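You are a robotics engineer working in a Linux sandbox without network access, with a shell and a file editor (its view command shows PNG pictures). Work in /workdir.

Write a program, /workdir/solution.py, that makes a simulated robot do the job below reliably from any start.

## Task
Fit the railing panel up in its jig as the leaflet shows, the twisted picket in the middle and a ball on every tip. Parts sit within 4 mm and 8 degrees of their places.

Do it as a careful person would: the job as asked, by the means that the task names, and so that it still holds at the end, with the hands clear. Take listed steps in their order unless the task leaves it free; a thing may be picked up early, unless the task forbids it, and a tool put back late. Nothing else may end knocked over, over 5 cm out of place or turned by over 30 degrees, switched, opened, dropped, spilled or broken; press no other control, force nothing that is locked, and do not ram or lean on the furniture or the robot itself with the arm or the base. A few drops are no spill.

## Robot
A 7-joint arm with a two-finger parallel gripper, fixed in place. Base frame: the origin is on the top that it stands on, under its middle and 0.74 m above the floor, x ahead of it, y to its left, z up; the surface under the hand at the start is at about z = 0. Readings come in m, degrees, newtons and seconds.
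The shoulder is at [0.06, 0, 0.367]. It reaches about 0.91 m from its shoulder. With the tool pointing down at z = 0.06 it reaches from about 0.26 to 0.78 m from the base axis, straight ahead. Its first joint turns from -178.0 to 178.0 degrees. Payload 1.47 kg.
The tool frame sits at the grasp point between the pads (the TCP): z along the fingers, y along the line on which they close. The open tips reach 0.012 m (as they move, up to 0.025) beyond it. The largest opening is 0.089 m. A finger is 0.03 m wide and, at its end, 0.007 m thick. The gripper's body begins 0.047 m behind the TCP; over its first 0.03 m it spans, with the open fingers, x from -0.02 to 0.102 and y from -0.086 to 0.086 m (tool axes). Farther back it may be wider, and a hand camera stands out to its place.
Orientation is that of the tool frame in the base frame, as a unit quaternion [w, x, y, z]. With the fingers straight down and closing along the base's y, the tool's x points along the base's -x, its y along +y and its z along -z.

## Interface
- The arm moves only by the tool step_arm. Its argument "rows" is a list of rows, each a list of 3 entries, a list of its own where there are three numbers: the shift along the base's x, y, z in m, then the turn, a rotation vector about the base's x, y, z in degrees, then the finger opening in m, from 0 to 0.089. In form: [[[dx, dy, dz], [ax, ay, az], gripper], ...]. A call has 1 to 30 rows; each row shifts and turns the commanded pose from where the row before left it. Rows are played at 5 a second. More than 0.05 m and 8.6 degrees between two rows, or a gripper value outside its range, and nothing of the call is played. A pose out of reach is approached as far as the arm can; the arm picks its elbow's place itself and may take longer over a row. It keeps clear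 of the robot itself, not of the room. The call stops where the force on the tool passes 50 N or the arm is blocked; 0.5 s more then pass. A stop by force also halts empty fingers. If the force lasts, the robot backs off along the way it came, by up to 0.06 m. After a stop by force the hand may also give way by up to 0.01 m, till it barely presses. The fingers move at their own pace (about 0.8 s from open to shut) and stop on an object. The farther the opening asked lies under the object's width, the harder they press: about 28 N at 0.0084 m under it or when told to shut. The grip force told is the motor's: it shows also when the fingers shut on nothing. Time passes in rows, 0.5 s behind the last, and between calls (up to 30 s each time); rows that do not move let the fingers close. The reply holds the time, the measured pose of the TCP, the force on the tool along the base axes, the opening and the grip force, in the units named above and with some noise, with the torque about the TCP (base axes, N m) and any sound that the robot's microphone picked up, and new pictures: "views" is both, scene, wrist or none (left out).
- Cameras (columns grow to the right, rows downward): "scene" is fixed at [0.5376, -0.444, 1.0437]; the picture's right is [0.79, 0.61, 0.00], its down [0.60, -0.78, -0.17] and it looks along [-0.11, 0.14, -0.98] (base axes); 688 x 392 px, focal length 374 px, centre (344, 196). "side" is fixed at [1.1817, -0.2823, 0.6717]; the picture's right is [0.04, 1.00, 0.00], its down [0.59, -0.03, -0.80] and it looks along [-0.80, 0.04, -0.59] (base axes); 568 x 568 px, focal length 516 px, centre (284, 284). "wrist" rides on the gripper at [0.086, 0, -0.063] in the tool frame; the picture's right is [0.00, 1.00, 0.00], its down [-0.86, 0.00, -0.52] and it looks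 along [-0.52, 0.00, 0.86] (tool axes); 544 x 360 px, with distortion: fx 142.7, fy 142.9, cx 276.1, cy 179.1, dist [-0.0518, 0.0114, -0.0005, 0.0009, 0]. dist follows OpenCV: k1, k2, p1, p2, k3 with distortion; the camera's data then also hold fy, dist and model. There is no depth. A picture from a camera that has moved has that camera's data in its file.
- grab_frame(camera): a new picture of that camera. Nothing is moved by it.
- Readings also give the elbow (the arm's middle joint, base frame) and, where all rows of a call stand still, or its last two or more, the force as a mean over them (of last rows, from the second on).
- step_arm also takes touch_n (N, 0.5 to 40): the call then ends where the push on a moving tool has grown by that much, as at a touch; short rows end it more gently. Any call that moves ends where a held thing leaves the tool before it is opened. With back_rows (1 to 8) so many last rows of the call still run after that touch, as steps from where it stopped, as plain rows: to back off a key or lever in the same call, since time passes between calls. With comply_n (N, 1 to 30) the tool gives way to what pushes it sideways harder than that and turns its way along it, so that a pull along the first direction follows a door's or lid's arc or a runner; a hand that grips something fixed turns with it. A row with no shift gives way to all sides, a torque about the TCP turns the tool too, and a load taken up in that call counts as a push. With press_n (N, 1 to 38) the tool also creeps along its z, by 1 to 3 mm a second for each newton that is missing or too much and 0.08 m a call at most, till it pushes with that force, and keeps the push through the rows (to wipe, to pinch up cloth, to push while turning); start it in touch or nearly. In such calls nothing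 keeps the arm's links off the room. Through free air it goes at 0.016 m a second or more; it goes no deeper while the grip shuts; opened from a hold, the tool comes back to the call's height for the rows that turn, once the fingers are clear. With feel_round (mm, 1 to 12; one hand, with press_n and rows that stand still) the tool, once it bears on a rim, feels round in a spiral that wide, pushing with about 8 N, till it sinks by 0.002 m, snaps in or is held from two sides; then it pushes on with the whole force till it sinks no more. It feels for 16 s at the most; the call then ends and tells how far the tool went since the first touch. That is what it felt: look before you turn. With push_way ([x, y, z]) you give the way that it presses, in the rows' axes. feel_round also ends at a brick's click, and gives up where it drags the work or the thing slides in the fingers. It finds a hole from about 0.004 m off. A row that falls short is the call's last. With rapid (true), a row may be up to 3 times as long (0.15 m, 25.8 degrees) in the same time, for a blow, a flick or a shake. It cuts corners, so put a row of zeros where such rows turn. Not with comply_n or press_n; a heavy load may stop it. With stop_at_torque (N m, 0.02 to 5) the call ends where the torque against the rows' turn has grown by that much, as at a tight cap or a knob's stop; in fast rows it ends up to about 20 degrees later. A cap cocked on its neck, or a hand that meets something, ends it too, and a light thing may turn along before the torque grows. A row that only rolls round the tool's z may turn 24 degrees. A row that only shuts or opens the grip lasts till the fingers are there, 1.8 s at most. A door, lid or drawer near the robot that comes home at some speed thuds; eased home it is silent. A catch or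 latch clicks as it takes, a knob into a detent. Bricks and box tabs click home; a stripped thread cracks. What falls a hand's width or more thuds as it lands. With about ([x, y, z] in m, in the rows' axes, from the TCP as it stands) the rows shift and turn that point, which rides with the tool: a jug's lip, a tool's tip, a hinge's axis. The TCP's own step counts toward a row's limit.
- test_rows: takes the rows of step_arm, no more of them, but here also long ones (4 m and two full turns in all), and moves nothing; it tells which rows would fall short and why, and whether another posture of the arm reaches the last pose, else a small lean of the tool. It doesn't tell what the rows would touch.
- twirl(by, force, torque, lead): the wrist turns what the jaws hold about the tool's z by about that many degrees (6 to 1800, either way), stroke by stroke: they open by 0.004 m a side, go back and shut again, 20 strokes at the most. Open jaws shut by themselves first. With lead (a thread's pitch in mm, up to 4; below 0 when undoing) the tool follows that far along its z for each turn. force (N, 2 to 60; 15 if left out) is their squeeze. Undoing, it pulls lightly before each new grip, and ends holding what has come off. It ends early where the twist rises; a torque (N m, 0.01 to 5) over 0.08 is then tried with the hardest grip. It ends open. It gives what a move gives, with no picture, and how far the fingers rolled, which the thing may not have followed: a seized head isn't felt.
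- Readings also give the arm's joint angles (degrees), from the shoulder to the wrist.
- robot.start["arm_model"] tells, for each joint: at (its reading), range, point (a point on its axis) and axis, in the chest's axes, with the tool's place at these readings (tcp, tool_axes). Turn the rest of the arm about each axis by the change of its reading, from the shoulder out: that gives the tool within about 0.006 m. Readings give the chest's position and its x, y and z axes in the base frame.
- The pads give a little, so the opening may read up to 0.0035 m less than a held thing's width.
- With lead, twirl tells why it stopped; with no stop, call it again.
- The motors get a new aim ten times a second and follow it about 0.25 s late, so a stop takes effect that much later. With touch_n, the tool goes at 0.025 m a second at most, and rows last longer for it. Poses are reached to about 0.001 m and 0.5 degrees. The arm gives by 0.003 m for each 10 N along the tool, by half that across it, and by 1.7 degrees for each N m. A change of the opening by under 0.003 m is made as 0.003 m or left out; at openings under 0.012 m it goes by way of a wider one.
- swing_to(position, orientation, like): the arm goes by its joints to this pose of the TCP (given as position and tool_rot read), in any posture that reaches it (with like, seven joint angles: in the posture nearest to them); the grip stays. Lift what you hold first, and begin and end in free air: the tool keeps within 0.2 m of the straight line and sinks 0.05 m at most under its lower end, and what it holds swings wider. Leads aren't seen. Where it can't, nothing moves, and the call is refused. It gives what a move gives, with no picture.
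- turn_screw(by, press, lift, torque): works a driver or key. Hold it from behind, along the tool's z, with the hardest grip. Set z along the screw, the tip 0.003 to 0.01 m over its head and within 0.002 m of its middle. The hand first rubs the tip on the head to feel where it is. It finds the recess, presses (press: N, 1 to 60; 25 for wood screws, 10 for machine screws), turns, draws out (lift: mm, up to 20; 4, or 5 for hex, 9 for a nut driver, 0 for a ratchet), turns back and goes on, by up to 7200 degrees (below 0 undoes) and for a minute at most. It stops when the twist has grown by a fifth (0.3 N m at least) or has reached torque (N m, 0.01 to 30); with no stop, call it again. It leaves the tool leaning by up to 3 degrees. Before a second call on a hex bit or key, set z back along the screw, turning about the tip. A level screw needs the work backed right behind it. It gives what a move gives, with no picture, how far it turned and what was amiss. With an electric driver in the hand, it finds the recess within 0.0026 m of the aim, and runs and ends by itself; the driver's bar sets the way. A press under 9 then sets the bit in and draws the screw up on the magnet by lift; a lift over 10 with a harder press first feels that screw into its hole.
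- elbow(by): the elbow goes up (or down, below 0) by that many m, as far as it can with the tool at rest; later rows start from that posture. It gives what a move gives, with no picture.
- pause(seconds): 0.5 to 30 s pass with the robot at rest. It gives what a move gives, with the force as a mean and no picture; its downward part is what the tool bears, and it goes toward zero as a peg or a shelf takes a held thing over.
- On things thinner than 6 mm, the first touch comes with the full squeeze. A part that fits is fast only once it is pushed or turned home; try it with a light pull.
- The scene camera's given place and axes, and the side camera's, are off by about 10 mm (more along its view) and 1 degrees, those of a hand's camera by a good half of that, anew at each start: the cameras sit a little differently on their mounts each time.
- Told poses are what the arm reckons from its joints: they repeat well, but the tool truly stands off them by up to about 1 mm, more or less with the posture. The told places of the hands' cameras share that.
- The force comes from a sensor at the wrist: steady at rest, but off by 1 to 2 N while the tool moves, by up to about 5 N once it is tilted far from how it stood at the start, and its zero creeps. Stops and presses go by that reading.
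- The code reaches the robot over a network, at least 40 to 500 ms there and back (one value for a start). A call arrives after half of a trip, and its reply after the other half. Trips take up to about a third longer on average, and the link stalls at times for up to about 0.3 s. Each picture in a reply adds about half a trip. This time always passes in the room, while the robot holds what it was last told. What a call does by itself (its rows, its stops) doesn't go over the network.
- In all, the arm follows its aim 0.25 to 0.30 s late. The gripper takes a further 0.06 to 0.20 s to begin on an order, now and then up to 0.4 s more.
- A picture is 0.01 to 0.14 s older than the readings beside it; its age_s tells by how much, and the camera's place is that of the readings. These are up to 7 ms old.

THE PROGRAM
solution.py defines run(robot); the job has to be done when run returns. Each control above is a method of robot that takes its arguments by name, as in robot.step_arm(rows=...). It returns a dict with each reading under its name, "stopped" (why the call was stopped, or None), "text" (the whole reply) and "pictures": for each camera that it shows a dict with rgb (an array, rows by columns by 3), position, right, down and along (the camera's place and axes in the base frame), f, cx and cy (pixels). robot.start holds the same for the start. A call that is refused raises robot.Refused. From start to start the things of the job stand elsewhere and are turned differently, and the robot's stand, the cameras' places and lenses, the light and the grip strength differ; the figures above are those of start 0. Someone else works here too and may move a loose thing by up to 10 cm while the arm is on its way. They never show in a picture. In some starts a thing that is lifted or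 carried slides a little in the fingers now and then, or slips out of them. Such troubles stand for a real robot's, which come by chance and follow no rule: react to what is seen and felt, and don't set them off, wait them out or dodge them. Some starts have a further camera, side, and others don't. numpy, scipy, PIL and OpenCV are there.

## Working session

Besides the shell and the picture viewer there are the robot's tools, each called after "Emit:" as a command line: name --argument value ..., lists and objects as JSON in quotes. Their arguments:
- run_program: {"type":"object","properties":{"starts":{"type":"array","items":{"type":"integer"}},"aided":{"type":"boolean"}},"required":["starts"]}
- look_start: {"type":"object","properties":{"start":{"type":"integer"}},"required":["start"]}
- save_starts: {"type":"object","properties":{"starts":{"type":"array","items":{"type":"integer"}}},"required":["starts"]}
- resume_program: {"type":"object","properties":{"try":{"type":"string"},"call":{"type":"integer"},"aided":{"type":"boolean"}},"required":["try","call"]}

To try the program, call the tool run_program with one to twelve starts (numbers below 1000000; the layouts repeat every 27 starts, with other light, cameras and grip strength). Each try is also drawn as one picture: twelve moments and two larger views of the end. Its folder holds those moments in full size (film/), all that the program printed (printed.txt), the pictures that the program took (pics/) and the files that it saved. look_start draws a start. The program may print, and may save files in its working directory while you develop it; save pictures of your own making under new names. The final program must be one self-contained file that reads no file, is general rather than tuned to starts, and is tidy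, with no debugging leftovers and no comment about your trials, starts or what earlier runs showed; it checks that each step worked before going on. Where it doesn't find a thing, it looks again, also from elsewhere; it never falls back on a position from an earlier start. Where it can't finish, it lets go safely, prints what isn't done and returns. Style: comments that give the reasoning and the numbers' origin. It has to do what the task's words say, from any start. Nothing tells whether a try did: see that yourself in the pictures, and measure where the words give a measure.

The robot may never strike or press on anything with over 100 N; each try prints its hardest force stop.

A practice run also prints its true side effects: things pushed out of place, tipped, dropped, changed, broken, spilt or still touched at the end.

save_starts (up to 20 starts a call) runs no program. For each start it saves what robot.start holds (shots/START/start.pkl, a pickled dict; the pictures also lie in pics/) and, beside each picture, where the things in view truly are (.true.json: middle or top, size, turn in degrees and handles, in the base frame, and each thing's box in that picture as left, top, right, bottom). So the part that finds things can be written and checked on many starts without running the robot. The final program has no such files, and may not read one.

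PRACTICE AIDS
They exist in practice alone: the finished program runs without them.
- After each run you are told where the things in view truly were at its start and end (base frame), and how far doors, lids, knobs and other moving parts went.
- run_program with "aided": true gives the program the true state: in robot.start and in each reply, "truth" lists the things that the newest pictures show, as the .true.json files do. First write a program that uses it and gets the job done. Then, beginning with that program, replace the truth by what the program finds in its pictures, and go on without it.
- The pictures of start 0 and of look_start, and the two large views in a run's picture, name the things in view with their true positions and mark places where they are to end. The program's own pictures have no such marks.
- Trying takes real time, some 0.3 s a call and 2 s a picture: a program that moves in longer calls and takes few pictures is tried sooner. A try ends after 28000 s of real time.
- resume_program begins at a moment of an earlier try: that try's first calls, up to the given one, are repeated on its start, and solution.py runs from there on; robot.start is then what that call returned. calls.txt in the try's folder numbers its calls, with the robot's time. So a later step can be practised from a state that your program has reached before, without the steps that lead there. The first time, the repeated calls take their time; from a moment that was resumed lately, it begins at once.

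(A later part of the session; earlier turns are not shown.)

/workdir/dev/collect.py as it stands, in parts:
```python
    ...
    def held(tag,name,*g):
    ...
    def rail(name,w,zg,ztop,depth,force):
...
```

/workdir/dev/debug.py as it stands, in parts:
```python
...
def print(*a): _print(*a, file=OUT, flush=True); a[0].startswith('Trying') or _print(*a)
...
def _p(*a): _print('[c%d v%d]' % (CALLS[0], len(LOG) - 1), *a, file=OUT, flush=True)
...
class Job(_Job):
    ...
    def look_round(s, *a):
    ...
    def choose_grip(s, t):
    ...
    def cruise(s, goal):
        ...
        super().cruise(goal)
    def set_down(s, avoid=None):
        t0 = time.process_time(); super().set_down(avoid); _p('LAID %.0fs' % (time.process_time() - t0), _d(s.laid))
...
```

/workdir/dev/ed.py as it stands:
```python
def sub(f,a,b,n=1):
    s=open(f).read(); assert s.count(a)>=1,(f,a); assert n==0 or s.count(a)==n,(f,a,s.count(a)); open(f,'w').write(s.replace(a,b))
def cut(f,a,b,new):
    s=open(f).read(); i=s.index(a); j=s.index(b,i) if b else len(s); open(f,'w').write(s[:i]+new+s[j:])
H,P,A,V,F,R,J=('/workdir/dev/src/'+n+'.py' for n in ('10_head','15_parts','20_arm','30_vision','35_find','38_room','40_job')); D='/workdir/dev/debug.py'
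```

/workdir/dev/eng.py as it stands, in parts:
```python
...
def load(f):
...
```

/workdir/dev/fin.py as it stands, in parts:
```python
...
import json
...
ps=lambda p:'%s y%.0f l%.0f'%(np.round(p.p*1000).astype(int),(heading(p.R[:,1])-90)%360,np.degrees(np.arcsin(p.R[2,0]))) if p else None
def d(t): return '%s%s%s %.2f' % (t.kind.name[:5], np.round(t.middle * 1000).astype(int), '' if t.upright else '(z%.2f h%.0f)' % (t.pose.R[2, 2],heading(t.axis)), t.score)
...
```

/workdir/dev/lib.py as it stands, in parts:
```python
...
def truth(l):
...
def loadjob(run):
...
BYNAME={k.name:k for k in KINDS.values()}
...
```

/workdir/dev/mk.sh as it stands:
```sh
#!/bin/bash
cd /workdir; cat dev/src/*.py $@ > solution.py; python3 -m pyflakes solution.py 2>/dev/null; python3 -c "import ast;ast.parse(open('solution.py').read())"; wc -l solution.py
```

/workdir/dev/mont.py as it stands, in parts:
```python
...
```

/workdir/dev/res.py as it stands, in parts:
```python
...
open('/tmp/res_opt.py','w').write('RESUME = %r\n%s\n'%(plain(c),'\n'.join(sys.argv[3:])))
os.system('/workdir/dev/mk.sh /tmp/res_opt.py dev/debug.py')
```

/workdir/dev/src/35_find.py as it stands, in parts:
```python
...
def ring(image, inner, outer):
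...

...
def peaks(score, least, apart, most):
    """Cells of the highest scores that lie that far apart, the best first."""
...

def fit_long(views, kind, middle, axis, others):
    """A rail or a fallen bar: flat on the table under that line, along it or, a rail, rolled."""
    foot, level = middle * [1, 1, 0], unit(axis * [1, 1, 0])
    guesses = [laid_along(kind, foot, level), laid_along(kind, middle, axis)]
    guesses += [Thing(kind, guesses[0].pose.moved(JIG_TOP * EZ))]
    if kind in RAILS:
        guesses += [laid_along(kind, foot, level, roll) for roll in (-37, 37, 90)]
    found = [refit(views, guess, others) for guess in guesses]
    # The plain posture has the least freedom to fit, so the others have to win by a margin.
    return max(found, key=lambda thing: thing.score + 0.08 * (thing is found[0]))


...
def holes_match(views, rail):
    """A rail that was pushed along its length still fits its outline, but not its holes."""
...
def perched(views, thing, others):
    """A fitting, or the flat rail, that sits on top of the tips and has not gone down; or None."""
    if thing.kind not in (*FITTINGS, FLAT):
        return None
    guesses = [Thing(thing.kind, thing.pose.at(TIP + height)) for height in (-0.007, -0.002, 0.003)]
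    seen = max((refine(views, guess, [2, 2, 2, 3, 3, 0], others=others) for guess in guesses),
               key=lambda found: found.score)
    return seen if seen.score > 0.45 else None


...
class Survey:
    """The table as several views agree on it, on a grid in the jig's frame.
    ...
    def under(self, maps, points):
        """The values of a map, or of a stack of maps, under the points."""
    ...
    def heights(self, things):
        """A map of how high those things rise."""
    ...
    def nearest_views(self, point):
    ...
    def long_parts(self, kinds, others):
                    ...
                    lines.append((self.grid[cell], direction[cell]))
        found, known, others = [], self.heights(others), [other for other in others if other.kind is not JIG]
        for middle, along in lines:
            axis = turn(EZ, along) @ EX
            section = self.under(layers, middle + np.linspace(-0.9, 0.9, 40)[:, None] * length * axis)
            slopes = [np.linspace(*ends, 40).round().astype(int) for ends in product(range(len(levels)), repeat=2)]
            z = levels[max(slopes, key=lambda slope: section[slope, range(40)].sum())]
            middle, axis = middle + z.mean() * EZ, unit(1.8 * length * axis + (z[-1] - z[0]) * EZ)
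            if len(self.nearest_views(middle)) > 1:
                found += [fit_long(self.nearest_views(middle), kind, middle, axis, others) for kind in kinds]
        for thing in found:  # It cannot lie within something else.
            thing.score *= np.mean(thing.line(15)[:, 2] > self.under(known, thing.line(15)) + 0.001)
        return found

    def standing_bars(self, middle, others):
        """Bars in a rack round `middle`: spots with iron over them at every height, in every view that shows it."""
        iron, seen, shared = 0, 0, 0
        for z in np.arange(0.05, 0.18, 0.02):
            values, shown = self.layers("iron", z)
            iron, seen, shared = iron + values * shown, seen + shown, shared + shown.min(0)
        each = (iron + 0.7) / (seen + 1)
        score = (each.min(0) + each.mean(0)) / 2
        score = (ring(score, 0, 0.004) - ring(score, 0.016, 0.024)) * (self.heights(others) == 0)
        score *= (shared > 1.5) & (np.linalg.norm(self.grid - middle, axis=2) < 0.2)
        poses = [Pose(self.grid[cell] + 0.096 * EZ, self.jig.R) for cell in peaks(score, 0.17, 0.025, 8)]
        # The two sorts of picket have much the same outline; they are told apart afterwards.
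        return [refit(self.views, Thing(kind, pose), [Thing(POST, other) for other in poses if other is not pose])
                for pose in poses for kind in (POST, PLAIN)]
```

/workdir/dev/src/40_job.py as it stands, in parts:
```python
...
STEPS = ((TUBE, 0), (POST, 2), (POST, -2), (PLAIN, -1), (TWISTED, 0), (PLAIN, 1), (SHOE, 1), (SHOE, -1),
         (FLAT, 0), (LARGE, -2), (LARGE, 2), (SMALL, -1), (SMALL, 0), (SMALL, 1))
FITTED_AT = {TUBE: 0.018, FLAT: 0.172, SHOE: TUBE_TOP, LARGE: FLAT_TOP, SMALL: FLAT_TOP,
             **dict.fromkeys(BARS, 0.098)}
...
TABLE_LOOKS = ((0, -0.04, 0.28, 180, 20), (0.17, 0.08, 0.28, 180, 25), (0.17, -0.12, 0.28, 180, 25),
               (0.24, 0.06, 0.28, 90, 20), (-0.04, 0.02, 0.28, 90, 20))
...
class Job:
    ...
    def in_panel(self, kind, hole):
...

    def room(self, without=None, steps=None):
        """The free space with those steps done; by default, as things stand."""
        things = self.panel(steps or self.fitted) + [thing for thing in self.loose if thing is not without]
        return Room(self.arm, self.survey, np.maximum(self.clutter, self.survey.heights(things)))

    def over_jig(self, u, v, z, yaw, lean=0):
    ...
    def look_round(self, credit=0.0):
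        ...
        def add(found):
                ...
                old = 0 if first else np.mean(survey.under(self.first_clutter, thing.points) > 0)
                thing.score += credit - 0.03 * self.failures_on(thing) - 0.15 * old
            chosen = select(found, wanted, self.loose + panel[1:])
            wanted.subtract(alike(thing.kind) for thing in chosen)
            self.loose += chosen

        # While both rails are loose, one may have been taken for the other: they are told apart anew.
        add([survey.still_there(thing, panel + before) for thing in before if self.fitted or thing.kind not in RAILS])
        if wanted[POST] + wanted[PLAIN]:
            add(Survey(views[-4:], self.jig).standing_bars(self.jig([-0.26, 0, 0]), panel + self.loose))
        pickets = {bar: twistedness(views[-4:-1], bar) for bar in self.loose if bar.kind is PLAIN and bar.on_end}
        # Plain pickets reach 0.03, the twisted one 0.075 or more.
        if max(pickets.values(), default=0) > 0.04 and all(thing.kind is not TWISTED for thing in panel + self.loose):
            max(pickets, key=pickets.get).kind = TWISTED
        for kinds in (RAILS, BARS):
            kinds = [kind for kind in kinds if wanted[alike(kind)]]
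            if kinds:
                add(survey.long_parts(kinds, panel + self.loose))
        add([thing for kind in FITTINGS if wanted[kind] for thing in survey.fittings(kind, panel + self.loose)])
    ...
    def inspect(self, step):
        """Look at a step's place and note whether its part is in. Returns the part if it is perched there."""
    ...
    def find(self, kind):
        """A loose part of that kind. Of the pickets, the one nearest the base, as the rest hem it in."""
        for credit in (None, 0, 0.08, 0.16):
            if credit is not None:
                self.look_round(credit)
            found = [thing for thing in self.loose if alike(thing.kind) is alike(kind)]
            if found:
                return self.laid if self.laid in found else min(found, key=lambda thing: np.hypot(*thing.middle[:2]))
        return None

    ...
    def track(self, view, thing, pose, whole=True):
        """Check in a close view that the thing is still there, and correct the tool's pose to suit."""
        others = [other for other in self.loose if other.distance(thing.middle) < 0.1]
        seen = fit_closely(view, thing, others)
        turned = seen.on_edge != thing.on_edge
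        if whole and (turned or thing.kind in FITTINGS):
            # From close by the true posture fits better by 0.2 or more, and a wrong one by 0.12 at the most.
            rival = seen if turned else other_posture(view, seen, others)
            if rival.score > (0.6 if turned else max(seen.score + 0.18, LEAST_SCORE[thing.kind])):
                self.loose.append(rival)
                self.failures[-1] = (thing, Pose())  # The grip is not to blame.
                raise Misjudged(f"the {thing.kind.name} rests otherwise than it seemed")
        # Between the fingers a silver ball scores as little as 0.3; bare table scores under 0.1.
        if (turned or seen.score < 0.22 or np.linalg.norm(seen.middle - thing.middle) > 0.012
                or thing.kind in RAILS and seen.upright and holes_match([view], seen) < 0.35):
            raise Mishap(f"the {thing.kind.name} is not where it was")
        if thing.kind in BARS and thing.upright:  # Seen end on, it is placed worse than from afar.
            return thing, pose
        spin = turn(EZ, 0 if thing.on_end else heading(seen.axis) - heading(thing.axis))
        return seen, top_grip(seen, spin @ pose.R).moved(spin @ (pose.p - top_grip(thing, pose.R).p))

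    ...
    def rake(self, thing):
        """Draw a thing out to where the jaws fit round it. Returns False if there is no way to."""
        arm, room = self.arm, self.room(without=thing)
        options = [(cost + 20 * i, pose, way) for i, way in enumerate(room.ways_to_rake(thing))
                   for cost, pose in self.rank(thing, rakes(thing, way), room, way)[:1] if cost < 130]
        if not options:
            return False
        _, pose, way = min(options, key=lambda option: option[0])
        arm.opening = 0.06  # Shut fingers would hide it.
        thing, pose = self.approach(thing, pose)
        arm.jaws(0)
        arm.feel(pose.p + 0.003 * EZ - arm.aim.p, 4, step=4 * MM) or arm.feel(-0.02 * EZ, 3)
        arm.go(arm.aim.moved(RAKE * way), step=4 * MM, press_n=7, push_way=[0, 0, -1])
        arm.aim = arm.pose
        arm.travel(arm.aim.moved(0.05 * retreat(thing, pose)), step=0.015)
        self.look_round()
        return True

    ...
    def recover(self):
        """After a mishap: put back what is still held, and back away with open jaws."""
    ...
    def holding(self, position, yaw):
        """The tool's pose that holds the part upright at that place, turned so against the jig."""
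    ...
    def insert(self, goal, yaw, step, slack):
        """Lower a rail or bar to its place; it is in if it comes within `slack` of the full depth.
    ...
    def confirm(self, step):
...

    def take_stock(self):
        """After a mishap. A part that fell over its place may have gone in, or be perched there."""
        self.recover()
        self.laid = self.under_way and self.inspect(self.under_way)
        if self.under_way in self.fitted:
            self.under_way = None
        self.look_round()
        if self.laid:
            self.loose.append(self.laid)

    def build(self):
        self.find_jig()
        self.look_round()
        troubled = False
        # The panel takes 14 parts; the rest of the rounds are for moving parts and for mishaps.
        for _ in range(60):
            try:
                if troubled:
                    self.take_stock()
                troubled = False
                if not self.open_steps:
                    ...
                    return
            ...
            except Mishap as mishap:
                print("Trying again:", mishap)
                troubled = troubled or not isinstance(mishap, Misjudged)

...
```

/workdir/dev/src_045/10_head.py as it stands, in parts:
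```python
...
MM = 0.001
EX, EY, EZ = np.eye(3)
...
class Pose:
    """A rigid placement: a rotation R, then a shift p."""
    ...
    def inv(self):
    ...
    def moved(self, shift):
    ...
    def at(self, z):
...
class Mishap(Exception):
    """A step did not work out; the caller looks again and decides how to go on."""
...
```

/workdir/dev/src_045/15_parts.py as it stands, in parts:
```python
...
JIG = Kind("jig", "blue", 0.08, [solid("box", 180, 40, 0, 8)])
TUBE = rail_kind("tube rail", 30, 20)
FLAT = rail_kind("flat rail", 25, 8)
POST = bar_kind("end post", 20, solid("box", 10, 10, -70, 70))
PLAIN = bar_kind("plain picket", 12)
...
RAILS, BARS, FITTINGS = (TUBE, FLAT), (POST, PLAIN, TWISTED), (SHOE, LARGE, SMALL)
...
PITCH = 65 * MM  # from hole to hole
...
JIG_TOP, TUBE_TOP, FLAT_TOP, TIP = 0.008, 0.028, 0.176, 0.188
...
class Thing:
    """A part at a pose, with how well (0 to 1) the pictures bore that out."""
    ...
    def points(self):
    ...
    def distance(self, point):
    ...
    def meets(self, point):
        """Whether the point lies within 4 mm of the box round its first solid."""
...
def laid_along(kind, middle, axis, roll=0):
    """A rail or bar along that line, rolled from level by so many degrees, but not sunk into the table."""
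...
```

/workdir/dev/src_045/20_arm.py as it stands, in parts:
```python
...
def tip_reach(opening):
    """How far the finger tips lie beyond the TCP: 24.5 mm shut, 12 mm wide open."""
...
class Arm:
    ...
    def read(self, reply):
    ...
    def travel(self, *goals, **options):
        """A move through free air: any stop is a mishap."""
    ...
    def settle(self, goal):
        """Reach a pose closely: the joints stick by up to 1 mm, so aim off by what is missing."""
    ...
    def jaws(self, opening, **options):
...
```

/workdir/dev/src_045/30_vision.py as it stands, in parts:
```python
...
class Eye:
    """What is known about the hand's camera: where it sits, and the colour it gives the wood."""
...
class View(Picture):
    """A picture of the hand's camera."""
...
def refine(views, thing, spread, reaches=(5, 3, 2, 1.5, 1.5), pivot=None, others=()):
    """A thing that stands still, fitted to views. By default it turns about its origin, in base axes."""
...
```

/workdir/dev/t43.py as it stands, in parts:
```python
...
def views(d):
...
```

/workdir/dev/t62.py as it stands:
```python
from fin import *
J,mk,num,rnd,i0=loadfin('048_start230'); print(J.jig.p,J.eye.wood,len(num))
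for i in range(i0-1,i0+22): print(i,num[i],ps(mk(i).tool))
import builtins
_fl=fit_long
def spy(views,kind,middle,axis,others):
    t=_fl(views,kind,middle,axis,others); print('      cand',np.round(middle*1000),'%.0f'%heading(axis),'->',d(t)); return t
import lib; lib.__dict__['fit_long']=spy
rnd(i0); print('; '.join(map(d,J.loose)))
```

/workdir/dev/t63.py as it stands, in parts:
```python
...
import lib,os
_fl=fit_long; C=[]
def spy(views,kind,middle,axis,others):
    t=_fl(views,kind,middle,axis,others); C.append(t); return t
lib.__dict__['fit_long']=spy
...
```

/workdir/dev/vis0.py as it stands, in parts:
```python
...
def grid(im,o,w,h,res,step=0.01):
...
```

```bash
cd /workdir/dev; export OMP_NUM_THREADS=1; python3 - <<'E'
import sys
sys.path.insert(0,'/workdir/dev')
from ed import *
# rolled rails on the jig
sub(F,'''def fit_long(views, kind, middle, axis, others):
    """A rail or a fallen bar: flat on the table under that line, along it or, a rail, rolled."""
''','''def fit_long(views, kind, middle, axis, floor, others):
    """A rail or a fallen bar: flat on the table under that line, along it or, a rail, rolled at the floor's height."""
''')
sub(F,'''        guesses += [laid_along(kind, foot, level, roll) for roll in (-37, 37, 90)]
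''','''        guesses += [Thing(kind, laid_along(kind, foot, level, roll).pose.moved(floor * EZ)) for roll in (-37, 37, 90)]
''')
sub(F,'''            if len(self.nearest_views(middle)) > 1:
                found += [fit_long(self.nearest_views(middle), kind, middle, axis, others) for kind in kinds]
''','''            views, floor = self.nearest_views(middle), min(self.under(known, middle), JIG_TOP)
            if len(views) > 1:
                found += [fit_long(views, kind, middle, axis, floor, others) for kind in kinds]
''')
# bars on end, anywhere
sub(F,'''        """Bars in a rack round `middle`: spots with iron over them at every height, in every view that shows it."""
''','''        """Bars on end round `middle`: spots with iron over them at every height, in every view that shows it.

        They stand at the height of `middle`, or on the jig or a rail.
        """
        floor = np.maximum(self.heights(others), middle[2])
''')
sub(F,'''ring(score, 0.016, 0.024)) * (self.heights(others) == 0)
''','''ring(score, 0.016, 0.024)) * (floor < TUBE_TOP + MM)
''')
sub(F,'''        poses = [Pose(self.grid[cell] + 0.096 * EZ, self.jig.R) for cell in peaks(score, 0.17, 0.025, 8)]
''','''        poses = [Pose(self.grid[cell], self.jig.R).at(floor[cell] + 0.09) for cell in peaks(score, 0.17, 0.025, 8)]
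''')
sub(J,'''        if wanted[POST] + wanted[PLAIN]:
            add(Survey(views[-4:], self.jig).standing_bars(self.jig([-0.26, 0, 0]), panel + self.loose))
''','''        # Bars stand in their rack, 6 mm up; one that was dropped may have landed on end near the jig.
        for some, middle in ((views[-4:], (-0.26, 0, 0.006)), (views[:len(TABLE_LOOKS)], (0, 0, 0))):
            if wanted[POST] + wanted[PLAIN]:
                add(Survey(some, self.jig).standing_bars(self.jig(middle), panel + self.loose))
''')
sub(J,'''        """A loose part of that kind. Of the pickets, the one nearest the base, as the rest hem it in."""
''','''        """A loose part of that kind. Of the pickets, the one nearest the base, as the rest hem it in.

        A bar that stands free beside the jig comes first, or the next one would knock it over.
        """
''')
sub(J,'''            if found:
                return self.laid if self.laid in found else min(found, key=lambda thing: np.hypot(*thing.middle[:2]))
''','''            free = [bar for bar in found if kind in BARS and bar.on_end and self.jig.inv()(bar.middle)[0] > -0.2]
            if self.laid in found:
                return self.laid
            if found:
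                return min(free or found, key=lambda thing: np.hypot(*thing.middle[:2]))
''')
sub(J,'''        """After a mishap. A part that fell over its place may have gone in, or be perched there."""
        self.recover()
        self.laid = self.under_way and self.inspect(self.under_way)
        if self.under_way in self.fitted:
            self.under_way = None
        self.look_round()
        if self.laid:
            self.loose.append(self.laid)
''','''        """After a mishap. A part that fell over its place may have gone in, or be perched there."""
        self.recover()
        step = self.under_way
        self.laid = step and self.inspect(step)
        # A rail that is caught on one edge looks much like one that is in: it is taken again and seated by touch.
        if step in self.fitted and step[0] in RAILS:
            self.fitted.remove(step)
            self.laid = self.in_panel(*step)
        if step in self.fitted:
            self.under_way = None
        self.look_round()
        if self.laid and not any(thing.kind is self.laid.kind and thing.distance(self.laid.middle) < 0.02
                                 for thing in self.loose):
            self.loose.append(self.laid)
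''')
sub(J,'''        troubled = False
        # The panel takes''','''        troubled, mishaps = False, Counter()
        # The panel takes''')
sub(J,'''                print("Trying again:", mishap)
''','''                mishaps[len(self.fitted)] += 1
                if mishaps[len(self.fitted)] > 12:  # More tries at one part would only push things about.
                    raise
                print("Trying again:", mishap)
''')
E
sed -i 's/def spy(views,kind,middle,axis,others):/def spy(views,kind,middle,axis,floor,others):/; s/_fl(views,kind,middle,axis,others)/_fl(views,kind,middle,axis,floor,others)/' t63.py t62.py
cat > t64.py <<'E'
# 049_start226: the rolled tube and the standing post
from fin import *
import lib
L=pickle.load(open('/tmp/l226.pkl','rb')); c=pickle.load(open('/workdir/runs/049_start226/cal.pkl','rb'))
J=Job(Rb); eye=J.eye=Eye(Pose(L[0]['p'],L[0]['R']),L[0]['pic']); eye.mount=Pose(*c['mount']); eye.wood=c['wood']; J.jig=Pose(*c['jig']); J.jig_views=[]; J.first_clutter=np.zeros((400,510)); J.arm.rise=lambda *a:None
mk=lambda i: View(eye,L[i]['pic'],L[i]['p'],L[i]['g'])
_fl=fit_long
def spy(*a):
    t=_fl(*a); print('      cand',d(t)); return t
lib.__dict__['fit_long']=spy
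def rnd(i):
    J.look_from=lambda *a:[mk(j) for j in range(i,i+8)]; J.look_round(); print('; '.join(d(t) for t in J.loose if t.kind not in FITTINGS))
rnd(18); t=[t for t in J.loose if t.kind is TUBE][0]; c_,p=J.choose_grip(t); print('grip',c_,ps(p))
J.fitted={STEPS[0]}; J.loose=[]; rnd(50); t=J.find(POST); c_,p=J.choose_grip(t); print(d(t),'grip',c_,ps(p))
E
python3 t64.py
```

```text
      cand tube [ 472 -421   10] 0.58
      cand flat [ 472 -422   17] 0.84
      cand tube [ 430 -264   25](z0.81 h-0) 0.59
      cand flat [ 430 -258   27](z0.81 h-0) 0.40
      cand tube [ 431 -290   24](z-0.02 h7) 0.28
      cand flat [ 436 -286    4] 0.16
      cand tube [ 472 -422   10] 0.58
      cand flat [ 472 -422   17] 0.91
      cand tube [ 430 -264   25](z0.81 h-0) 0.59
      cand flat [ 430 -258   27](z0.81 h-0) 0.40
      cand tube [473 -91  36] 0.37
      cand flat [474 -97  37] 0.40
      cand tube [ 472 -422   10] 0.57
      cand flat [ 472 -422   17] 0.92
      cand tube [ 430 -264   25](z0.81 h-0) 0.59
      cand flat [ 430 -258   27](z0.81 h-0) 0.39
      cand tube [474 -89  35] 0.37
      cand flat [475 -95  36] 0.38
plain[ 168 -272   95] 0.86; end p[ 169 -374   98] 0.83; end p[ 170 -323   99] 0.78; twist[ 169 -222   95] 0.66; plain[ 168 -172   95] 0.63; flat [ 472 -422   17] 0.92; tube [ 430 -264   25](z0.81 h-0) 0.59
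grip 12.130718952793108 [ 430 -264   42] y180 l0
      cand flat [ 471 -423   17] 0.78
      cand flat [-2 22 13](z0.00 h145) 0.21
      cand flat [ 460 -291    4] 0.37
      cand flat [ 471 -423   17] 0.78
      cand flat [-23 -75  11](z0.80 h179) 0.32
      cand flat [473 -96  37] 0.40
      cand flat [ 471 -423   18] 0.78
      cand flat [477 -93  32] 0.35
      cand flat [-3 11  4] 0.14
plain[ 170 -273   96] 0.88; end p[ 169 -374   99] 0.83; twist[ 169 -222   96] 0.69; plain[ 170 -173   96] 0.65; end p[ 567 -192   91] 0.82; flat [ 471 -423   18] 0.78
end p[ 567 -192   91] 0.82 grip 0.0 [ 567 -192  157] y360 l0
```

```bash
cd /workdir/dev; export OMP_NUM_THREADS=1; cat > t65.py <<'E'
# ghosts of free-standing bars
from lib import *
import os
n=0
for run in sorted(os.listdir('/workdir/runs')):
    if run[:3]<'037' or run=='049_start226' or not os.path.exists(f'/workdir/runs/{run}/cal.pkl'): continue
    L,mk,eye,jig=loadjob(run); i=0; seen=set(); out=[]
    while i<len(L)-8:
        if all(l['tag']=='look_round' for l in L[i:i+8]):
            l=L[i]; k=len(l['fitted'])
            if 1<=k<=5 and k not in seen:
                seen.add(k)
                panel=[Thing(JIG,jig)]+[Thing(BYNAME[n_],jig@Pose([PITCH*h,0,FITTED_AT[BYNAME[n_]]])) for n_,h in l['fitted']]
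                loose=[Thing(BYNAME[a],Pose(p,R)) for a,p,R in l['loose']]
                f=Survey([mk(x) for x in L[i:i+5]],jig).standing_bars(jig.p,panel+loose)
                b=max(f,key=lambda t:t.score,default=None); out.append('%d:%s'%(k,'-' if not b else '%.2f%s'%(b.score,np.round(b.middle*1000).astype(int) if b.score>.3 else '')))
            i+=8
        else: i+=1
    if out: print(run,' '.join(out),flush=True)
    del L
E
timeout 500 python3 t65.py; cd /workdir; python3 - <<'E'
p='dev/debug.py'; s=open(p).read()
s=s.replace("    def set_down(s, avoid=None):","""    def confirm(s, step):
        if globals().get('RESEAT') and step[0] in RAILS and ('re', step[0]) not in s.dropped:
            s.dropped.add(('re', step[0])); raise Mishap('test reseat')
        super().confirm(step)
    def set_down(s, avoid=None):""")
open(p,'w').write(s)
E
python3 dev/res.py 049_start226 150 "RESUME['fitted']=[]" "RESEAT=True"; sed -n 146,152p runs/049_start226/joints.txt | cut -c1-110
```

```text
037_start55 1:0.26
037_start65 4:0.46[ 553 -276  120]
038_start56 1:0.57[ 341 -274  118] 2:0.31[ 503 -277  100] 5:0.21
038_start72 1:0.24
039_start102 1:0.48[ 338 -270  117]
039_start103 1:0.65[ 345 -271  117]
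041_start122 3:0.46[ 560 -264  117] 5:0.52[ 466 -272  119]
041_start124 1:0.35[ 360 -278  118] 4:0.49[ 318 -270  118] 5:0.51[ 559 -263  118]
041_start129 3:0.49[ 312 -274  119]
042_start149 1:0.24
045_start165 1:0.52[ 388 -268  118]
045_start184 1:0.25
045_start203 1:0.35[ 443 -276   98]
2057 solution.py
[('tube rail', 0)]
146 step_arm 331.7 [ 543 -264  206] [-27  23  -2 108   2  49 150]  g20.0 F [-0.3  0.  -5.2]
147 step_arm 333.1 [ 542 -264  244] [-26  20  -3 106   2  54 150]  g20.0 F [-0.5  0.2 -5.5]
148 swing_to 334.7 [ 558 -204  246] [-21  17  -1 109   1  53 157] [ 1  0 -1  0  1  0  0] g0.0 F [-0.3  0.  -0.
149 step_arm 336.2 [ 557 -204  296] [-21  14  -2 105   1  61 157]  g0.0 F [-0.1  0.1 -0.3]
150 step_arm 338.0 [ 557 -204  296] [-21  14  -2 105   1  61 157]  g60.0 F [-0.2  0.  -0.2]
151 swing_to 340.8 [ 560 -264  297] [-28  20   0  96   0  64  62] [ 0  0  0 -1  0  0  0] g60.0 F [-0.4  0.  -0
152 step_arm 341.9 [ 560 -264  272] [-28  21   0  99   0  60  62]  g60.0 F [-0.4  0.   0. ]
```

```bash
cd /workdir/dev; export OMP_NUM_THREADS=1; python3 - <<'E'
import sys
sys.path.insert(0,'/workdir/dev')
from ed import *
sub(F,'''        """Bars on end round `middle`: spots with iron over them at every height, in every view that shows it.

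        They stand at the height of `middle`, or on the jig or a rail.
        """
        floor = np.maximum(self.heights(others), middle[2])
''','''        """Bars that stand round `middle`: spots with iron over them at every height, in every view that shows it."""
''')
sub(F,'''ring(score, 0.016, 0.024)) * (floor < TUBE_TOP + MM)
''','''ring(score, 0.016, 0.024)) * (self.heights(others) == 0)
''')
sub(F,'''        poses = [Pose(self.grid[cell], self.jig.R).at(floor[cell] + 0.09) for cell in peaks(score, 0.17, 0.025, 8)]
''','''        poses = [Pose(self.grid[cell], self.jig.R).at(middle[2] + 0.09) for cell in peaks(score, 0.17, 0.025, 8)]
''')
sub(F,'''    """A fitting, or the flat rail, that sits on top of the tips and has not gone down; or None."""
    if thing.kind not in (*FITTINGS, FLAT):
        return None
    guesses = [Thing(thing.kind, thing.pose.at(TIP + height)) for height in (-0.007, -0.002, 0.003)]
    seen = max((refine(views, guess, [2, 2, 2, 3, 3, 0], others=others) for guess in guesses),
               key=lambda found: found.score)
''','''    """A part that has not gone down: a bar on the tube beside its hole, or another on top of the tips; or None."""
    if thing.kind is TUBE:  # It is found like any loose rail.
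        return None
    if thing.kind in BARS:
        poses = [thing.pose @ Pose([x, 0, TUBE_TOP - JIG_TOP]) for x in (-0.015, -0.008, 0.008, 0.015)]
        spread = [2, 3, 0.5, 0.3, 0.3, 0]
    else:
        poses, spread = [thing.pose.at(TIP + height) for height in (-0.007, -0.002, 0.003)], [2, 2, 2, 3, 3, 0]
    seen = max((refine(views, Thing(thing.kind, pose), spread, others=others) for pose in poses),
               key=lambda found: found.score)
''')
E
timeout 280 python3 t65.py; cat > t66.py <<'E'
# bars perched on the tube: ghosts and true cases
from lib import *
import os,lib
_r=refine; S=[]
def spy(*a,**k):
    t=_r(*a,**k); S.append(t); return t
lib.__dict__['refine']=spy
for run in sorted(os.listdir('/workdir/runs')):
    if run[:3]<'037' or run=='049_start226' or not os.path.exists(f'/workdir/runs/{run}/cal.pkl'): continue
    L,mk,eye,jig=loadjob(run); i=0; out=[]
    while i<len(L)-3:
        if all(l['tag']=='inspect' and l['fitted']==L[i]['fitted'] for l in L[i:i+3]) and 2<=len(L[i]['fitted'])<=6:
            hole=round(jig.inv()(L[i]['p'])[0]/PITCH); T=lambda n,h:Thing(BYNAME[n],jig@Pose([PITCH*h,0,FITTED_AT[BYNAME[n]]]))
            me=[T(n,h) for n,h in L[i]['fitted'] if h==hole and BYNAME[n] in BARS]; others=[T(n,h) for n,h in L[i]['fitted'] if h!=hole and BYNAME[n] in BARS]
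            if me:
                S.clear(); perched([mk(l) for l in L[i:i+3]],me[0],others); b=max(S,key=lambda t:t.score)
                tr=[t.t['centre'] for t in truth(L[i]) if t.kind in BARS and np.linalg.norm(np.array(t.t['centre'])-me[0].middle)<.04]
                out.append('%.2f%s'%(b.score,(np.round(b.middle*1000),tr) if tr or b.score>.33 else ''))
            i+=3
        else: i+=1
    if out: print(run,' '.join(out),flush=True)
    del L
E
timeout 280 python3 t66.py
```

```text
037_start55 1:-
037_start65 4:-
038_start56 1:0.34[430 -84  92] 2:- 5:-
038_start72 1:-
039_start102 1:-
039_start103 1:-
041_start122 3:- 5:-
041_start124 1:- 4:0.20 5:0.12
041_start129 3:-
042_start149 1:-
045_start165 1:0.27
045_start184 1:-
045_start203 1:-
037_start65 0.11
038_start56 0.21 0.20 0.20 0.22 0.16 0.17 0.15 0.64(array([ 501., -267.,  119.]), [[0.502, -0.268, 0.118]]) 0.65(array([ 501., -268.,  119.]), [[0.502, -0.268, 0.118]]) 0.64(array([ 501., -268.,  119.]), [[0.502, -0.268, 0.118]]) 0.64(array([ 503., -267.,  119.]), [[0.503, -0.268, 0.118]]) 0.62(array([ 504., -268.,  119.]), [[0.505, -0.266, 0.118]]) 0.62(array([ 504., -268.,  119.]), [[0.505, -0.266, 0.118]]) 0.62(array([ 505., -267.,  119.]), [[0.506, -0.266, 0.118]]) 0.65(array([ 505., -267.,  119.]), [[0.506, -0.266, 0.118]]) 0.64(array([ 505., -267.,  119.]), [[0.506, -0.266, 0.118]]) 0.64(array([ 505., -268.,  119.]), [[0.506, -0.266, 0.118]]) 0.64(array([ 505., -267.,  119.]), [[0.506, -0.266, 0.118]]) 0.66(array([ 505., -267.,  119.]), [[0.506, -0.266, 0.118]]) 0.64(array([ 505., -268.,  119.]), [[0.506, -0.266, 0.118]]) 0.64(array([ 505., -268.,  119.]), [[0.506, -0.266, 0.118]]) 0.20 0.16 0.16 0.15 0.17
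041_start122 0.09
041_start124 0.12
041_start129 0.20
045_start165 0.17
```

```bash
cd /workdir; python3 dev/res.py 049_start226 150 "RESUME['fitted']=[]" "RESEAT=True"
```

```text
2057 solution.py
[('tube rail', 0)]
```

Emit:
resume_program --try "049_start226" --call 150 --aided true

```text
start 226: the program ran to its end; ended at 3041 s after 973 calls; force stops 2, the hardest at 55 N; side effects: none; picture: runs/050_start226/film.png
truly, at the start (base frame, m): punched tube rail middle [0.427, -0.347, 0.01], turned -4.0 degrees; punched flat rail middle [0.472, -0.422, 0.016], turned -4.0 degrees; end post middle [0.17, -0.374, 0.098], turned 0.0 degrees; end post middle [0.17, -0.324, 0.098], turned 0.0 degrees; plain picket middle [0.17, -0.274, 0.094], turned 0.0 degrees; twisted picket middle [0.17, -0.224, 0.094], turned 0.0 degrees; plain picket middle [0.17, -0.174, 0.094], turned 0.0 degrees; cast picket shoe middle [0.673, -0.384, 0.012], turned 0.0 degrees; cast picket shoe middle [0.742, -0.401, 0.012], turned -34.0 degrees; large ball finial middle [0.678, -0.294, 0.026], turned 1.0 degrees; small ball finial middle [0.655, -0.213, 0.02], turned 0.0 degrees; small ball finial middle [0.752, -0.178, 0.02], turned -19.0 degrees; small ball finial middle [0.679, -0.137, 0.02], turned 0.0 degrees; large ball finial middle [0.761, -0.315, 0.026], turned -19.0 degrees; leaflet middle [0.421, -0.033, 0.133], turned 13.0 degrees
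truly, at the end (base frame, m): punched tube rail middle [0.43, -0.264, 0.018], turned 0.0 degrees; punched flat rail middle [0.471, -0.428, 0.016], turned -4.0 degrees; end post middle [0.17, -0.374, 0.098], turned 0.0 degrees; end post middle [0.566, -0.193, 0.09], turned -7.0 degrees; plain picket middle [0.17, -0.274, 0.094], turned 0.0 degrees; twisted picket middle [0.17, -0.224, 0.094], turned 0.0 degrees; plain picket middle [0.17, -0.174, 0.094], turned 0.0 degrees; cast picket shoe middle [0.673, -0.384, 0.012], turned 0.0 degrees; cast picket shoe middle [0.551, -0.366, 0.012], turned -23.0 degrees; large ball finial middle [0.678, -0.294, 0.026], turned 1.0 degrees; small ball finial middle [0.655, -0.213, 0.02], turned 0.0 degrees; small ball finial middle [0.752, -0.178, 0.02], turned -19.0 degrees; small ball finial middle [0.679, -0.137, 0.02], turned 0.0 degrees; large ball finial middle [0.571, -0.162, 0.026], turned -26.0 degrees
Not fitted: tube rail, end post, end post, plain picket, twisted picket, plain picket, shoe, shoe, flat rail, large ball, large ball, small ball, small ball, small ball
```

```bash
cd /workdir; cut -c1-190 runs/050_start226/dbg.txt | head -90; echo ...; grep -E "Trying|Stopped|force" runs/050_start226/dbg.txt | cut -c1-160
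```

```text
[c1 v-1] LEAFLET [421. -33. 133.] 13.0
[c20 v7] ROUND 32s kept 0 of 0; missing 0; plain[ 170 -273  96] 0.86; end p[ 169 -374  99] 0.86; twist[ 169 -223  96] 0.74; plain[ 166 -170 103] 0.58; end p[ 566 -192  91] 0.85; flat [ 471 -
[c20 v7]    UNSEEN plain picket [0.17, -0.174, 0.094] 0.0 0
[c20 v7] FETCH t=382 tube [ 429 -265  25](z0.81 h-0) 0.58 cost 12 [ 429 -265   42] y180 l0
[c24 v8]    track 0.60 holes 0.34 roll -35 d [0.2 0.3 0.2] err[-0.4  0.6  0.3] tilt 33
[c25 v9]    track 0.60 holes 0.40 roll -35 d [ 0.2 -0.2  0.4] err[-0.2  0.4  0.7] tilt 33
[c27 v10]    track 0.63 holes 0.43 roll -34 d [-0.2 -0.2  0.9] err[-0.4  0.2  1.6] tilt 33
[c28 v10]    width 36.0
[c32 v10]    set_down  dz 40.5 [ 369 -343   75] y180 l-0
[c34 v10]    set_down  dz 0.1 [ 369 -344   35] y180 l-0
[c36 v10] LAID 0s tube [ 369 -352  10] 1.00
[c36 v10] FETCH t=444 tube [ 369 -352  10] 1.00 cost 4 [ 369 -352   25] y180 l0
[c39 v11]    track 0.84 holes 0.76 roll 0 d [-0.   1.2  0. ] err[0.  1.3 0. ] tilt 0
[c40 v12]    track 0.72 holes 0.63 roll 0 d [-0.5  0.   0. ] err[-0.5  1.3  0. ] tilt 0
[c42 v13]    track 0.64 holes 0.60 roll -15 d [ 0.6 -1.9  4.1] err[ 0.1 -0.6  4.1] tilt 0
[c43 v13]    width 30.0
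[c47 v14]    held 0.78 d [ 0.1  0.  -1.9] [-0.   0.   0.2] err[-0.6  0.9  2.1] tilt 0
[c49 v14]    insert (0, 0) dz 1.0 [ 429 -264   33] y180 l0
Trying again: test reseat
[c55 v15]    inplace 0.68 tube rail [ 0.8 -1.1  0.3]
[c73 v23] ROUND 20s kept 11 of 13; missing 0; plain[ 169 -173  96] 0.61; flat [ 471 -422  16] 0.92; tube [ 430 -263  19] 0.65
[c73 v23] FETCH t=518 tube [ 430 -263  19] 0.65 cost 12 [ 430 -263   42] y180 l0
[c77 v24]    track 0.56 holes 0.29 roll -0 d [0.9 0.  3.7] err[0.4 0.6 4.3] tilt 0
Trying again: the tube rail is not where it was
[c81 v25]    inplace 0.69 tube rail [ 0.8 -1.   0.3]
[c100 v33] ROUND 18s kept 12 of 13; missing 0; flat [ 471 -422  17] 0.78; tube [ 429 -264  20] 0.59
[c100 v33] FETCH t=595 tube [ 429 -264  20] 0.59 cost 31 [ 424 -264   39] y180 l28
[c104 v34]    track 0.54 holes 0.34 roll -0 d [-0.8  0.8 -1. ] err[-1.5  0.8  1.3] tilt 0
Trying again: the tube rail is not where it was
[c108 v35]    inplace 0.68 tube rail [ 1.1 -1.1  0.6]
[c127 v43] ROUND 17s kept 12 of 13; missing 0; flat [ 471 -422  17] 0.81; tube [ 430 -264  19] 0.55
[c127 v43] FETCH t=669 tube [ 430 -264  19] 0.55 cost 42 [ 400 -264   42] y180 l0
[c127 v43] RAKE [ 437 -229   54] y270 l0
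[c131 v44]    track 0.60 holes 0.31 roll -0 d [-0.5  0.3  0. ] err[-0.9  0.5  1.4] tilt 0
Trying again: the tube rail is not where it was
[c135 v45]    inplace 0.68 tube rail [ 0.7 -1.1  0.6]
[c153 v53] ROUND 18s kept 12 of 13; missing 0; flat [ 471 -422  17] 0.93; tube [ 430 -263  19] 0.56
[c153 v53] FETCH t=742 tube [ 430 -263  19] 0.56 cost 42 [ 400 -263   42] y180 l0
[c153 v53] RAKE [ 415 -237   54] y360 l0
[c157 v54]    track 0.59 holes 0.38 roll -1 d [-1.4 -0.7  3.1] err[-1.7 -0.   4. ] tilt 0
[c158 v55]    track 0.57 holes 0.35 roll 2 d [ 1.   0.8 -1. ] err[-0.7  0.7  3. ] tilt 0
Trying again: the tube rail is not where it was
[c162 v56]    inplace 0.69 tube rail [ 0.9 -0.9  0.4]
[c181 v64] ROUND 18s kept 12 of 13; missing 1; flat [ 471 -422  18] 0.80
[c181 v64]    UNSEEN punched tube rail [0.43, -0.264, 0.018] 0.0 0
[c181 v64] FETCH t=815 tube [ 429 -264  19] 1.00 cost 42 [ 399 -263   42] y180 l0
[c181 v64] RAKE [ 444 -238   53] y180 l0
[c185 v65]    track 0.53 holes 0.20 roll -0 d [2.2 0.1 3. ] err[1.2 0.6 3.7] tilt 0
Trying again: the tube rail is not where it was
[c189 v66]    inplace 0.68 tube rail [ 0.7 -0.9  0.4]
[c208 v74] ROUND 16s kept 12 of 13; missing 1; flat [ 471 -422  17] 0.81
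[c208 v74]    UNSEEN punched tube rail [0.43, -0.264, 0.018] 0.0 0
[c208 v74] FETCH t=887 tube [ 429 -264  19] 1.00 cost 42 [ 399 -263   42] y180 l0
[c208 v74] RAKE [ 422 -250   57] y90 l20
[c212 v75]    track 0.56 holes 0.36 roll 0 d [0.7 0.5 0.6] err[-0.3  1.   1.4] tilt 0
[c213 v76]    track 0.65 holes 0.38 roll -1 d [-0.2  0.4  0.3] err[-0.5  1.4  1.6] tilt 0
[c238 v84] ROUND 18s kept 12 of 13; missing 1; flat [ 471 -422  17] 0.92
[c238 v84]    UNSEEN punched tube rail [0.43, -0.264, 0.018] 0.0 0
[c257 v92] ROUND 18s kept 12 of 13; missing 1; flat [ 471 -422  17] 0.80
[c257 v92]    UNSEEN punched tube rail [0.43, -0.264, 0.018] 0.0 0
[c275 v100] ROUND 17s kept 12 of 13; missing 0; flat [ 471 -422  17] 0.89; tube [ 430 -264  19] 0.52
[c275 v100] FETCH t=1078 tube [ 430 -264  19] 0.52 cost 42 [ 400 -264   42] y180 l0
[c275 v100] RAKE [ 397 -229   54] y270 l0
[c279 v101]    track 0.60 holes 0.32 roll -1 d [-0.8 -0.1  0.2] err[-0.7  0.1  1.1] tilt 0
Trying again: the tube rail is not where it was
[c283 v102]    inplace 0.68 tube rail [ 1.3 -1.1  0.4]
[c301 v110] ROUND 19s kept 12 of 13; missing 1; flat [ 471 -422  17] 0.92
[c301 v110]    UNSEEN punched tube rail [0.43, -0.264, 0.018] 0.0 0
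[c301 v110] FETCH t=1151 tube [ 429 -264  19] 1.00 cost 42 [ 399 -263   42] y180 l0
[c301 v110] RAKE [ 374 -237   53] y360 l0
[c305 v111]    track 0.57 holes 0.31 roll 1 d [-2.  -0.6  2.2] err[-2.9 -0.1  3. ] tilt 0
Trying again: the tube rail is not where it was
[c309 v112]    inplace 0.68 tube rail [ 0.8 -1.2  0.4]
[c328 v120] ROUND 19s kept 12 of 13; missing 1; flat [ 471 -422  17] 0.79
[c328 v120]    UNSEEN punched tube rail [0.43, -0.264, 0.018] 0.0 0
[c328 v120] FETCH t=1224 tube [ 429 -264  19] 1.00 cost 42 [ 399 -263   42] y180 l0
[c328 v120] RAKE [ 476 -230   53] y270 l0
[c332 v121]    track 0.52 holes 0.23 roll -0 d [0.7 1.3 3.8] err[-0.3  1.8  4.6] tilt 0
Trying again: the tube rail is not where it was
[c336 v122]    inplace 0.69 tube rail [ 1.  -1.4  0.4]
[c355 v130] ROUND 17s kept 12 of 13; missing 1; flat [ 471 -422  17] 0.80
[c355 v130]    UNSEEN punched tube rail [0.43, -0.264, 0.018] 0.0 0
[c355 v130] FETCH t=1302 tube [ 429 -264  19] 1.00 cost 42 [ 399 -263   42] y180 l0
[c355 v130] RAKE [ 436 -246   57] y270 l35
[c360 v131]    track 0.61 holes 0.37 roll -2 d [ 0.4 -1.7  0.7] err[-0.5 -1.2  1.4] tilt 0
[c361 v132]    track 0.63 holes 0.39 roll 1 d [0.4 0.3 0.1] err[-0.1 -0.8  1.5] tilt 0
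[c369 v132] STOP step_arm stopped in row 13: the force on the tool passed its limit at 53 N (the readings are from after the s
[c389 v140] ROUND 18s kept 12 of 13; missing 1; flat [ 471 -422  17] 0.93
[c389 v140]    UNSEEN punched tube rail [0.43, -0.264, 0.018] 0.0 0
[c408 v148] ROUND 19s kept 12 of 13; missing 1; flat [ 471 -422  17] 0.81
...
Trying again: test reseat
Trying again: the tube rail is not where it was
Trying again: the tube rail is not where it was
Trying again: the tube rail is not where it was
Trying again: the tube rail is not where it was
Trying again: the tube rail is not where it was
Trying again: the tube rail is not where it was
Trying again: the tube rail is not where it was
Trying again: the tube rail is not where it was
[c369 v132] STOP step_arm stopped in row 13: the force on the tool passed its limit at 53 N (the readings are from after the s
[c459 v166] STOP step_arm stopped in row 12: the force on the tool passed its limit at 55 N (the readings are from after the s
Trying again: the jaws closed to 25 mm, which is no tube rail
Trying again: the tube rail is not where it was
Trying again: the tube rail is not where it was
```

View /workdir/runs/050_start226/film.png

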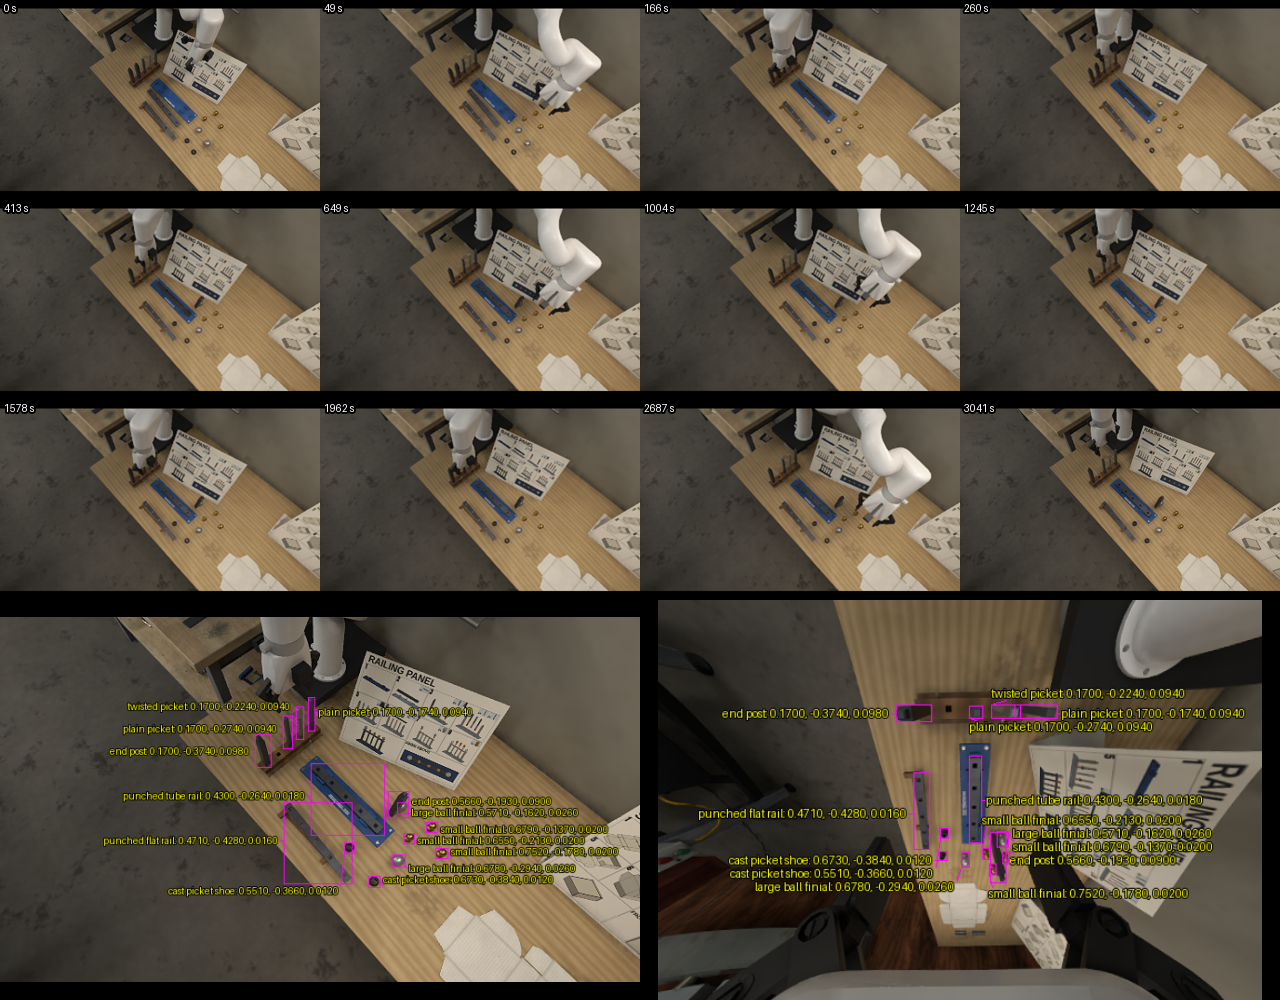

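```bash
cd /workdir; export OMP_NUM_THREADS=1; python3 - <<'E'
import sys
sys.path.insert(0,'/workdir/dev')
from ed import *
sub(J,'''        # A rail that is caught on one edge looks much like one that is in: it is taken again and seated by touch.
        if step in self.fitted and step[0] in RAILS:
''','''        if step in self.fitted and step[0] in RAILS and not self.feels_home(self.in_panel(*step)):
''')
sub(J,'''    def take_stock(self):
''','''    def feels_home(self, rail):
        """Press a rail down between its outer holes, and feel its height: caught on an edge, it looks much the same."""
        arm, level = self.arm, rail.points[:, 2].max() + tip_reach(0)
        arm.jaws(0)
        for along in (-1.5 * PITCH, 1.5 * PITCH):
            above = self.over_jig(along, 0, 0, 270).at(level + 0.03)
            self.cruise(above)
            arm.feel(-0.035 * EZ, 6)
            proud = arm.pose.p[2] - level
            arm.travel(above)
            if proud > 0.0035:  # The table's height and the arm's reckoning are each good to 1 mm.
                return False
        return True

    def take_stock(self):
''')
sub(J,'''    def room(self, without=None, steps=None):
''','''    def on_jig(self, thing):
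        return Thing(JIG, self.jig).meets(thing.middle * [1, 1, 0])

    def room(self, without=None, steps=None):
''')
sub(J,'''        # Between the fingers a silver ball scores as little as 0.3; bare table scores under 0.1.
        if (turned or seen.score < 0.22 or np.linalg.norm(seen.middle - thing.middle) > 0.012
                or thing.kind in RAILS and seen.upright and holes_match([view], seen) < 0.35):
''','''        # A rail's holes show only with the bright table behind them.
        shifted = thing.kind in RAILS and seen.upright and not self.on_jig(seen) and holes_match([view], seen) < 0.35
        # Between the fingers a silver ball scores as little as 0.3; bare table scores under 0.1.
        if turned or shifted or seen.score < 0.22 or np.linalg.norm(seen.middle - thing.middle) > 0.012:
''')
sub(J,'''        arm, room = self.arm, self.room(without=thing)
        options = [(cost + 20 * i''','''        if thing.kind in RAILS and self.on_jig(thing):  # It would be forced against the lugs or the tips.
            return False
        arm, room = self.arm, self.room(without=thing)
        options = [(cost + 20 * i''')
p='dev/debug.py'; s=open(p).read()
s=s.replace("    def set_down(s, avoid=None):","""    def feels_home(s, rail):
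        f = s.arm.feel
        def feel(*a, **k):
            r = f(*a, **k); _p('   PROUD %.1f' % ((s.arm.pose.p[2] - rail.points[:, 2].max() - tip_reach(0)) * 1000), r); return r
        s.arm.feel = feel
        try: return super().feels_home(rail)
        finally: s.arm.feel = f
    def insert(s, goal, yaw, step, slack):
        k = s.held.kind; n = s.__dict__.setdefault('perches', Counter())
        if n[k] < globals().get('PERCH', {}).get(k.name, 0):
            n[k] += 1; off = np.array([*s.rng.normal(0, [.004, .003]), .028]); off[0] += .012 * (k in BARS) * s.rng.choice([-1, 1])
            s.arm.settle(s.holding(goal, yaw).moved(s.jig.R @ off)); s.arm.jaws(s.arm.width + .012); _p('PERCH', k.name, off * 1000); raise Mishap('test perch')
        return super().insert(goal, yaw, step, slack)
    def set_down(s, avoid=None):""")
open(p,'w').write(s)
E
awk 'length>120' dev/src/*.py; python3 dev/res.py 049_start226 150 "RESUME['fitted']=[]" "RESEAT=True"
```

```text
2089 solution.py
[('tube rail', 0)]
```

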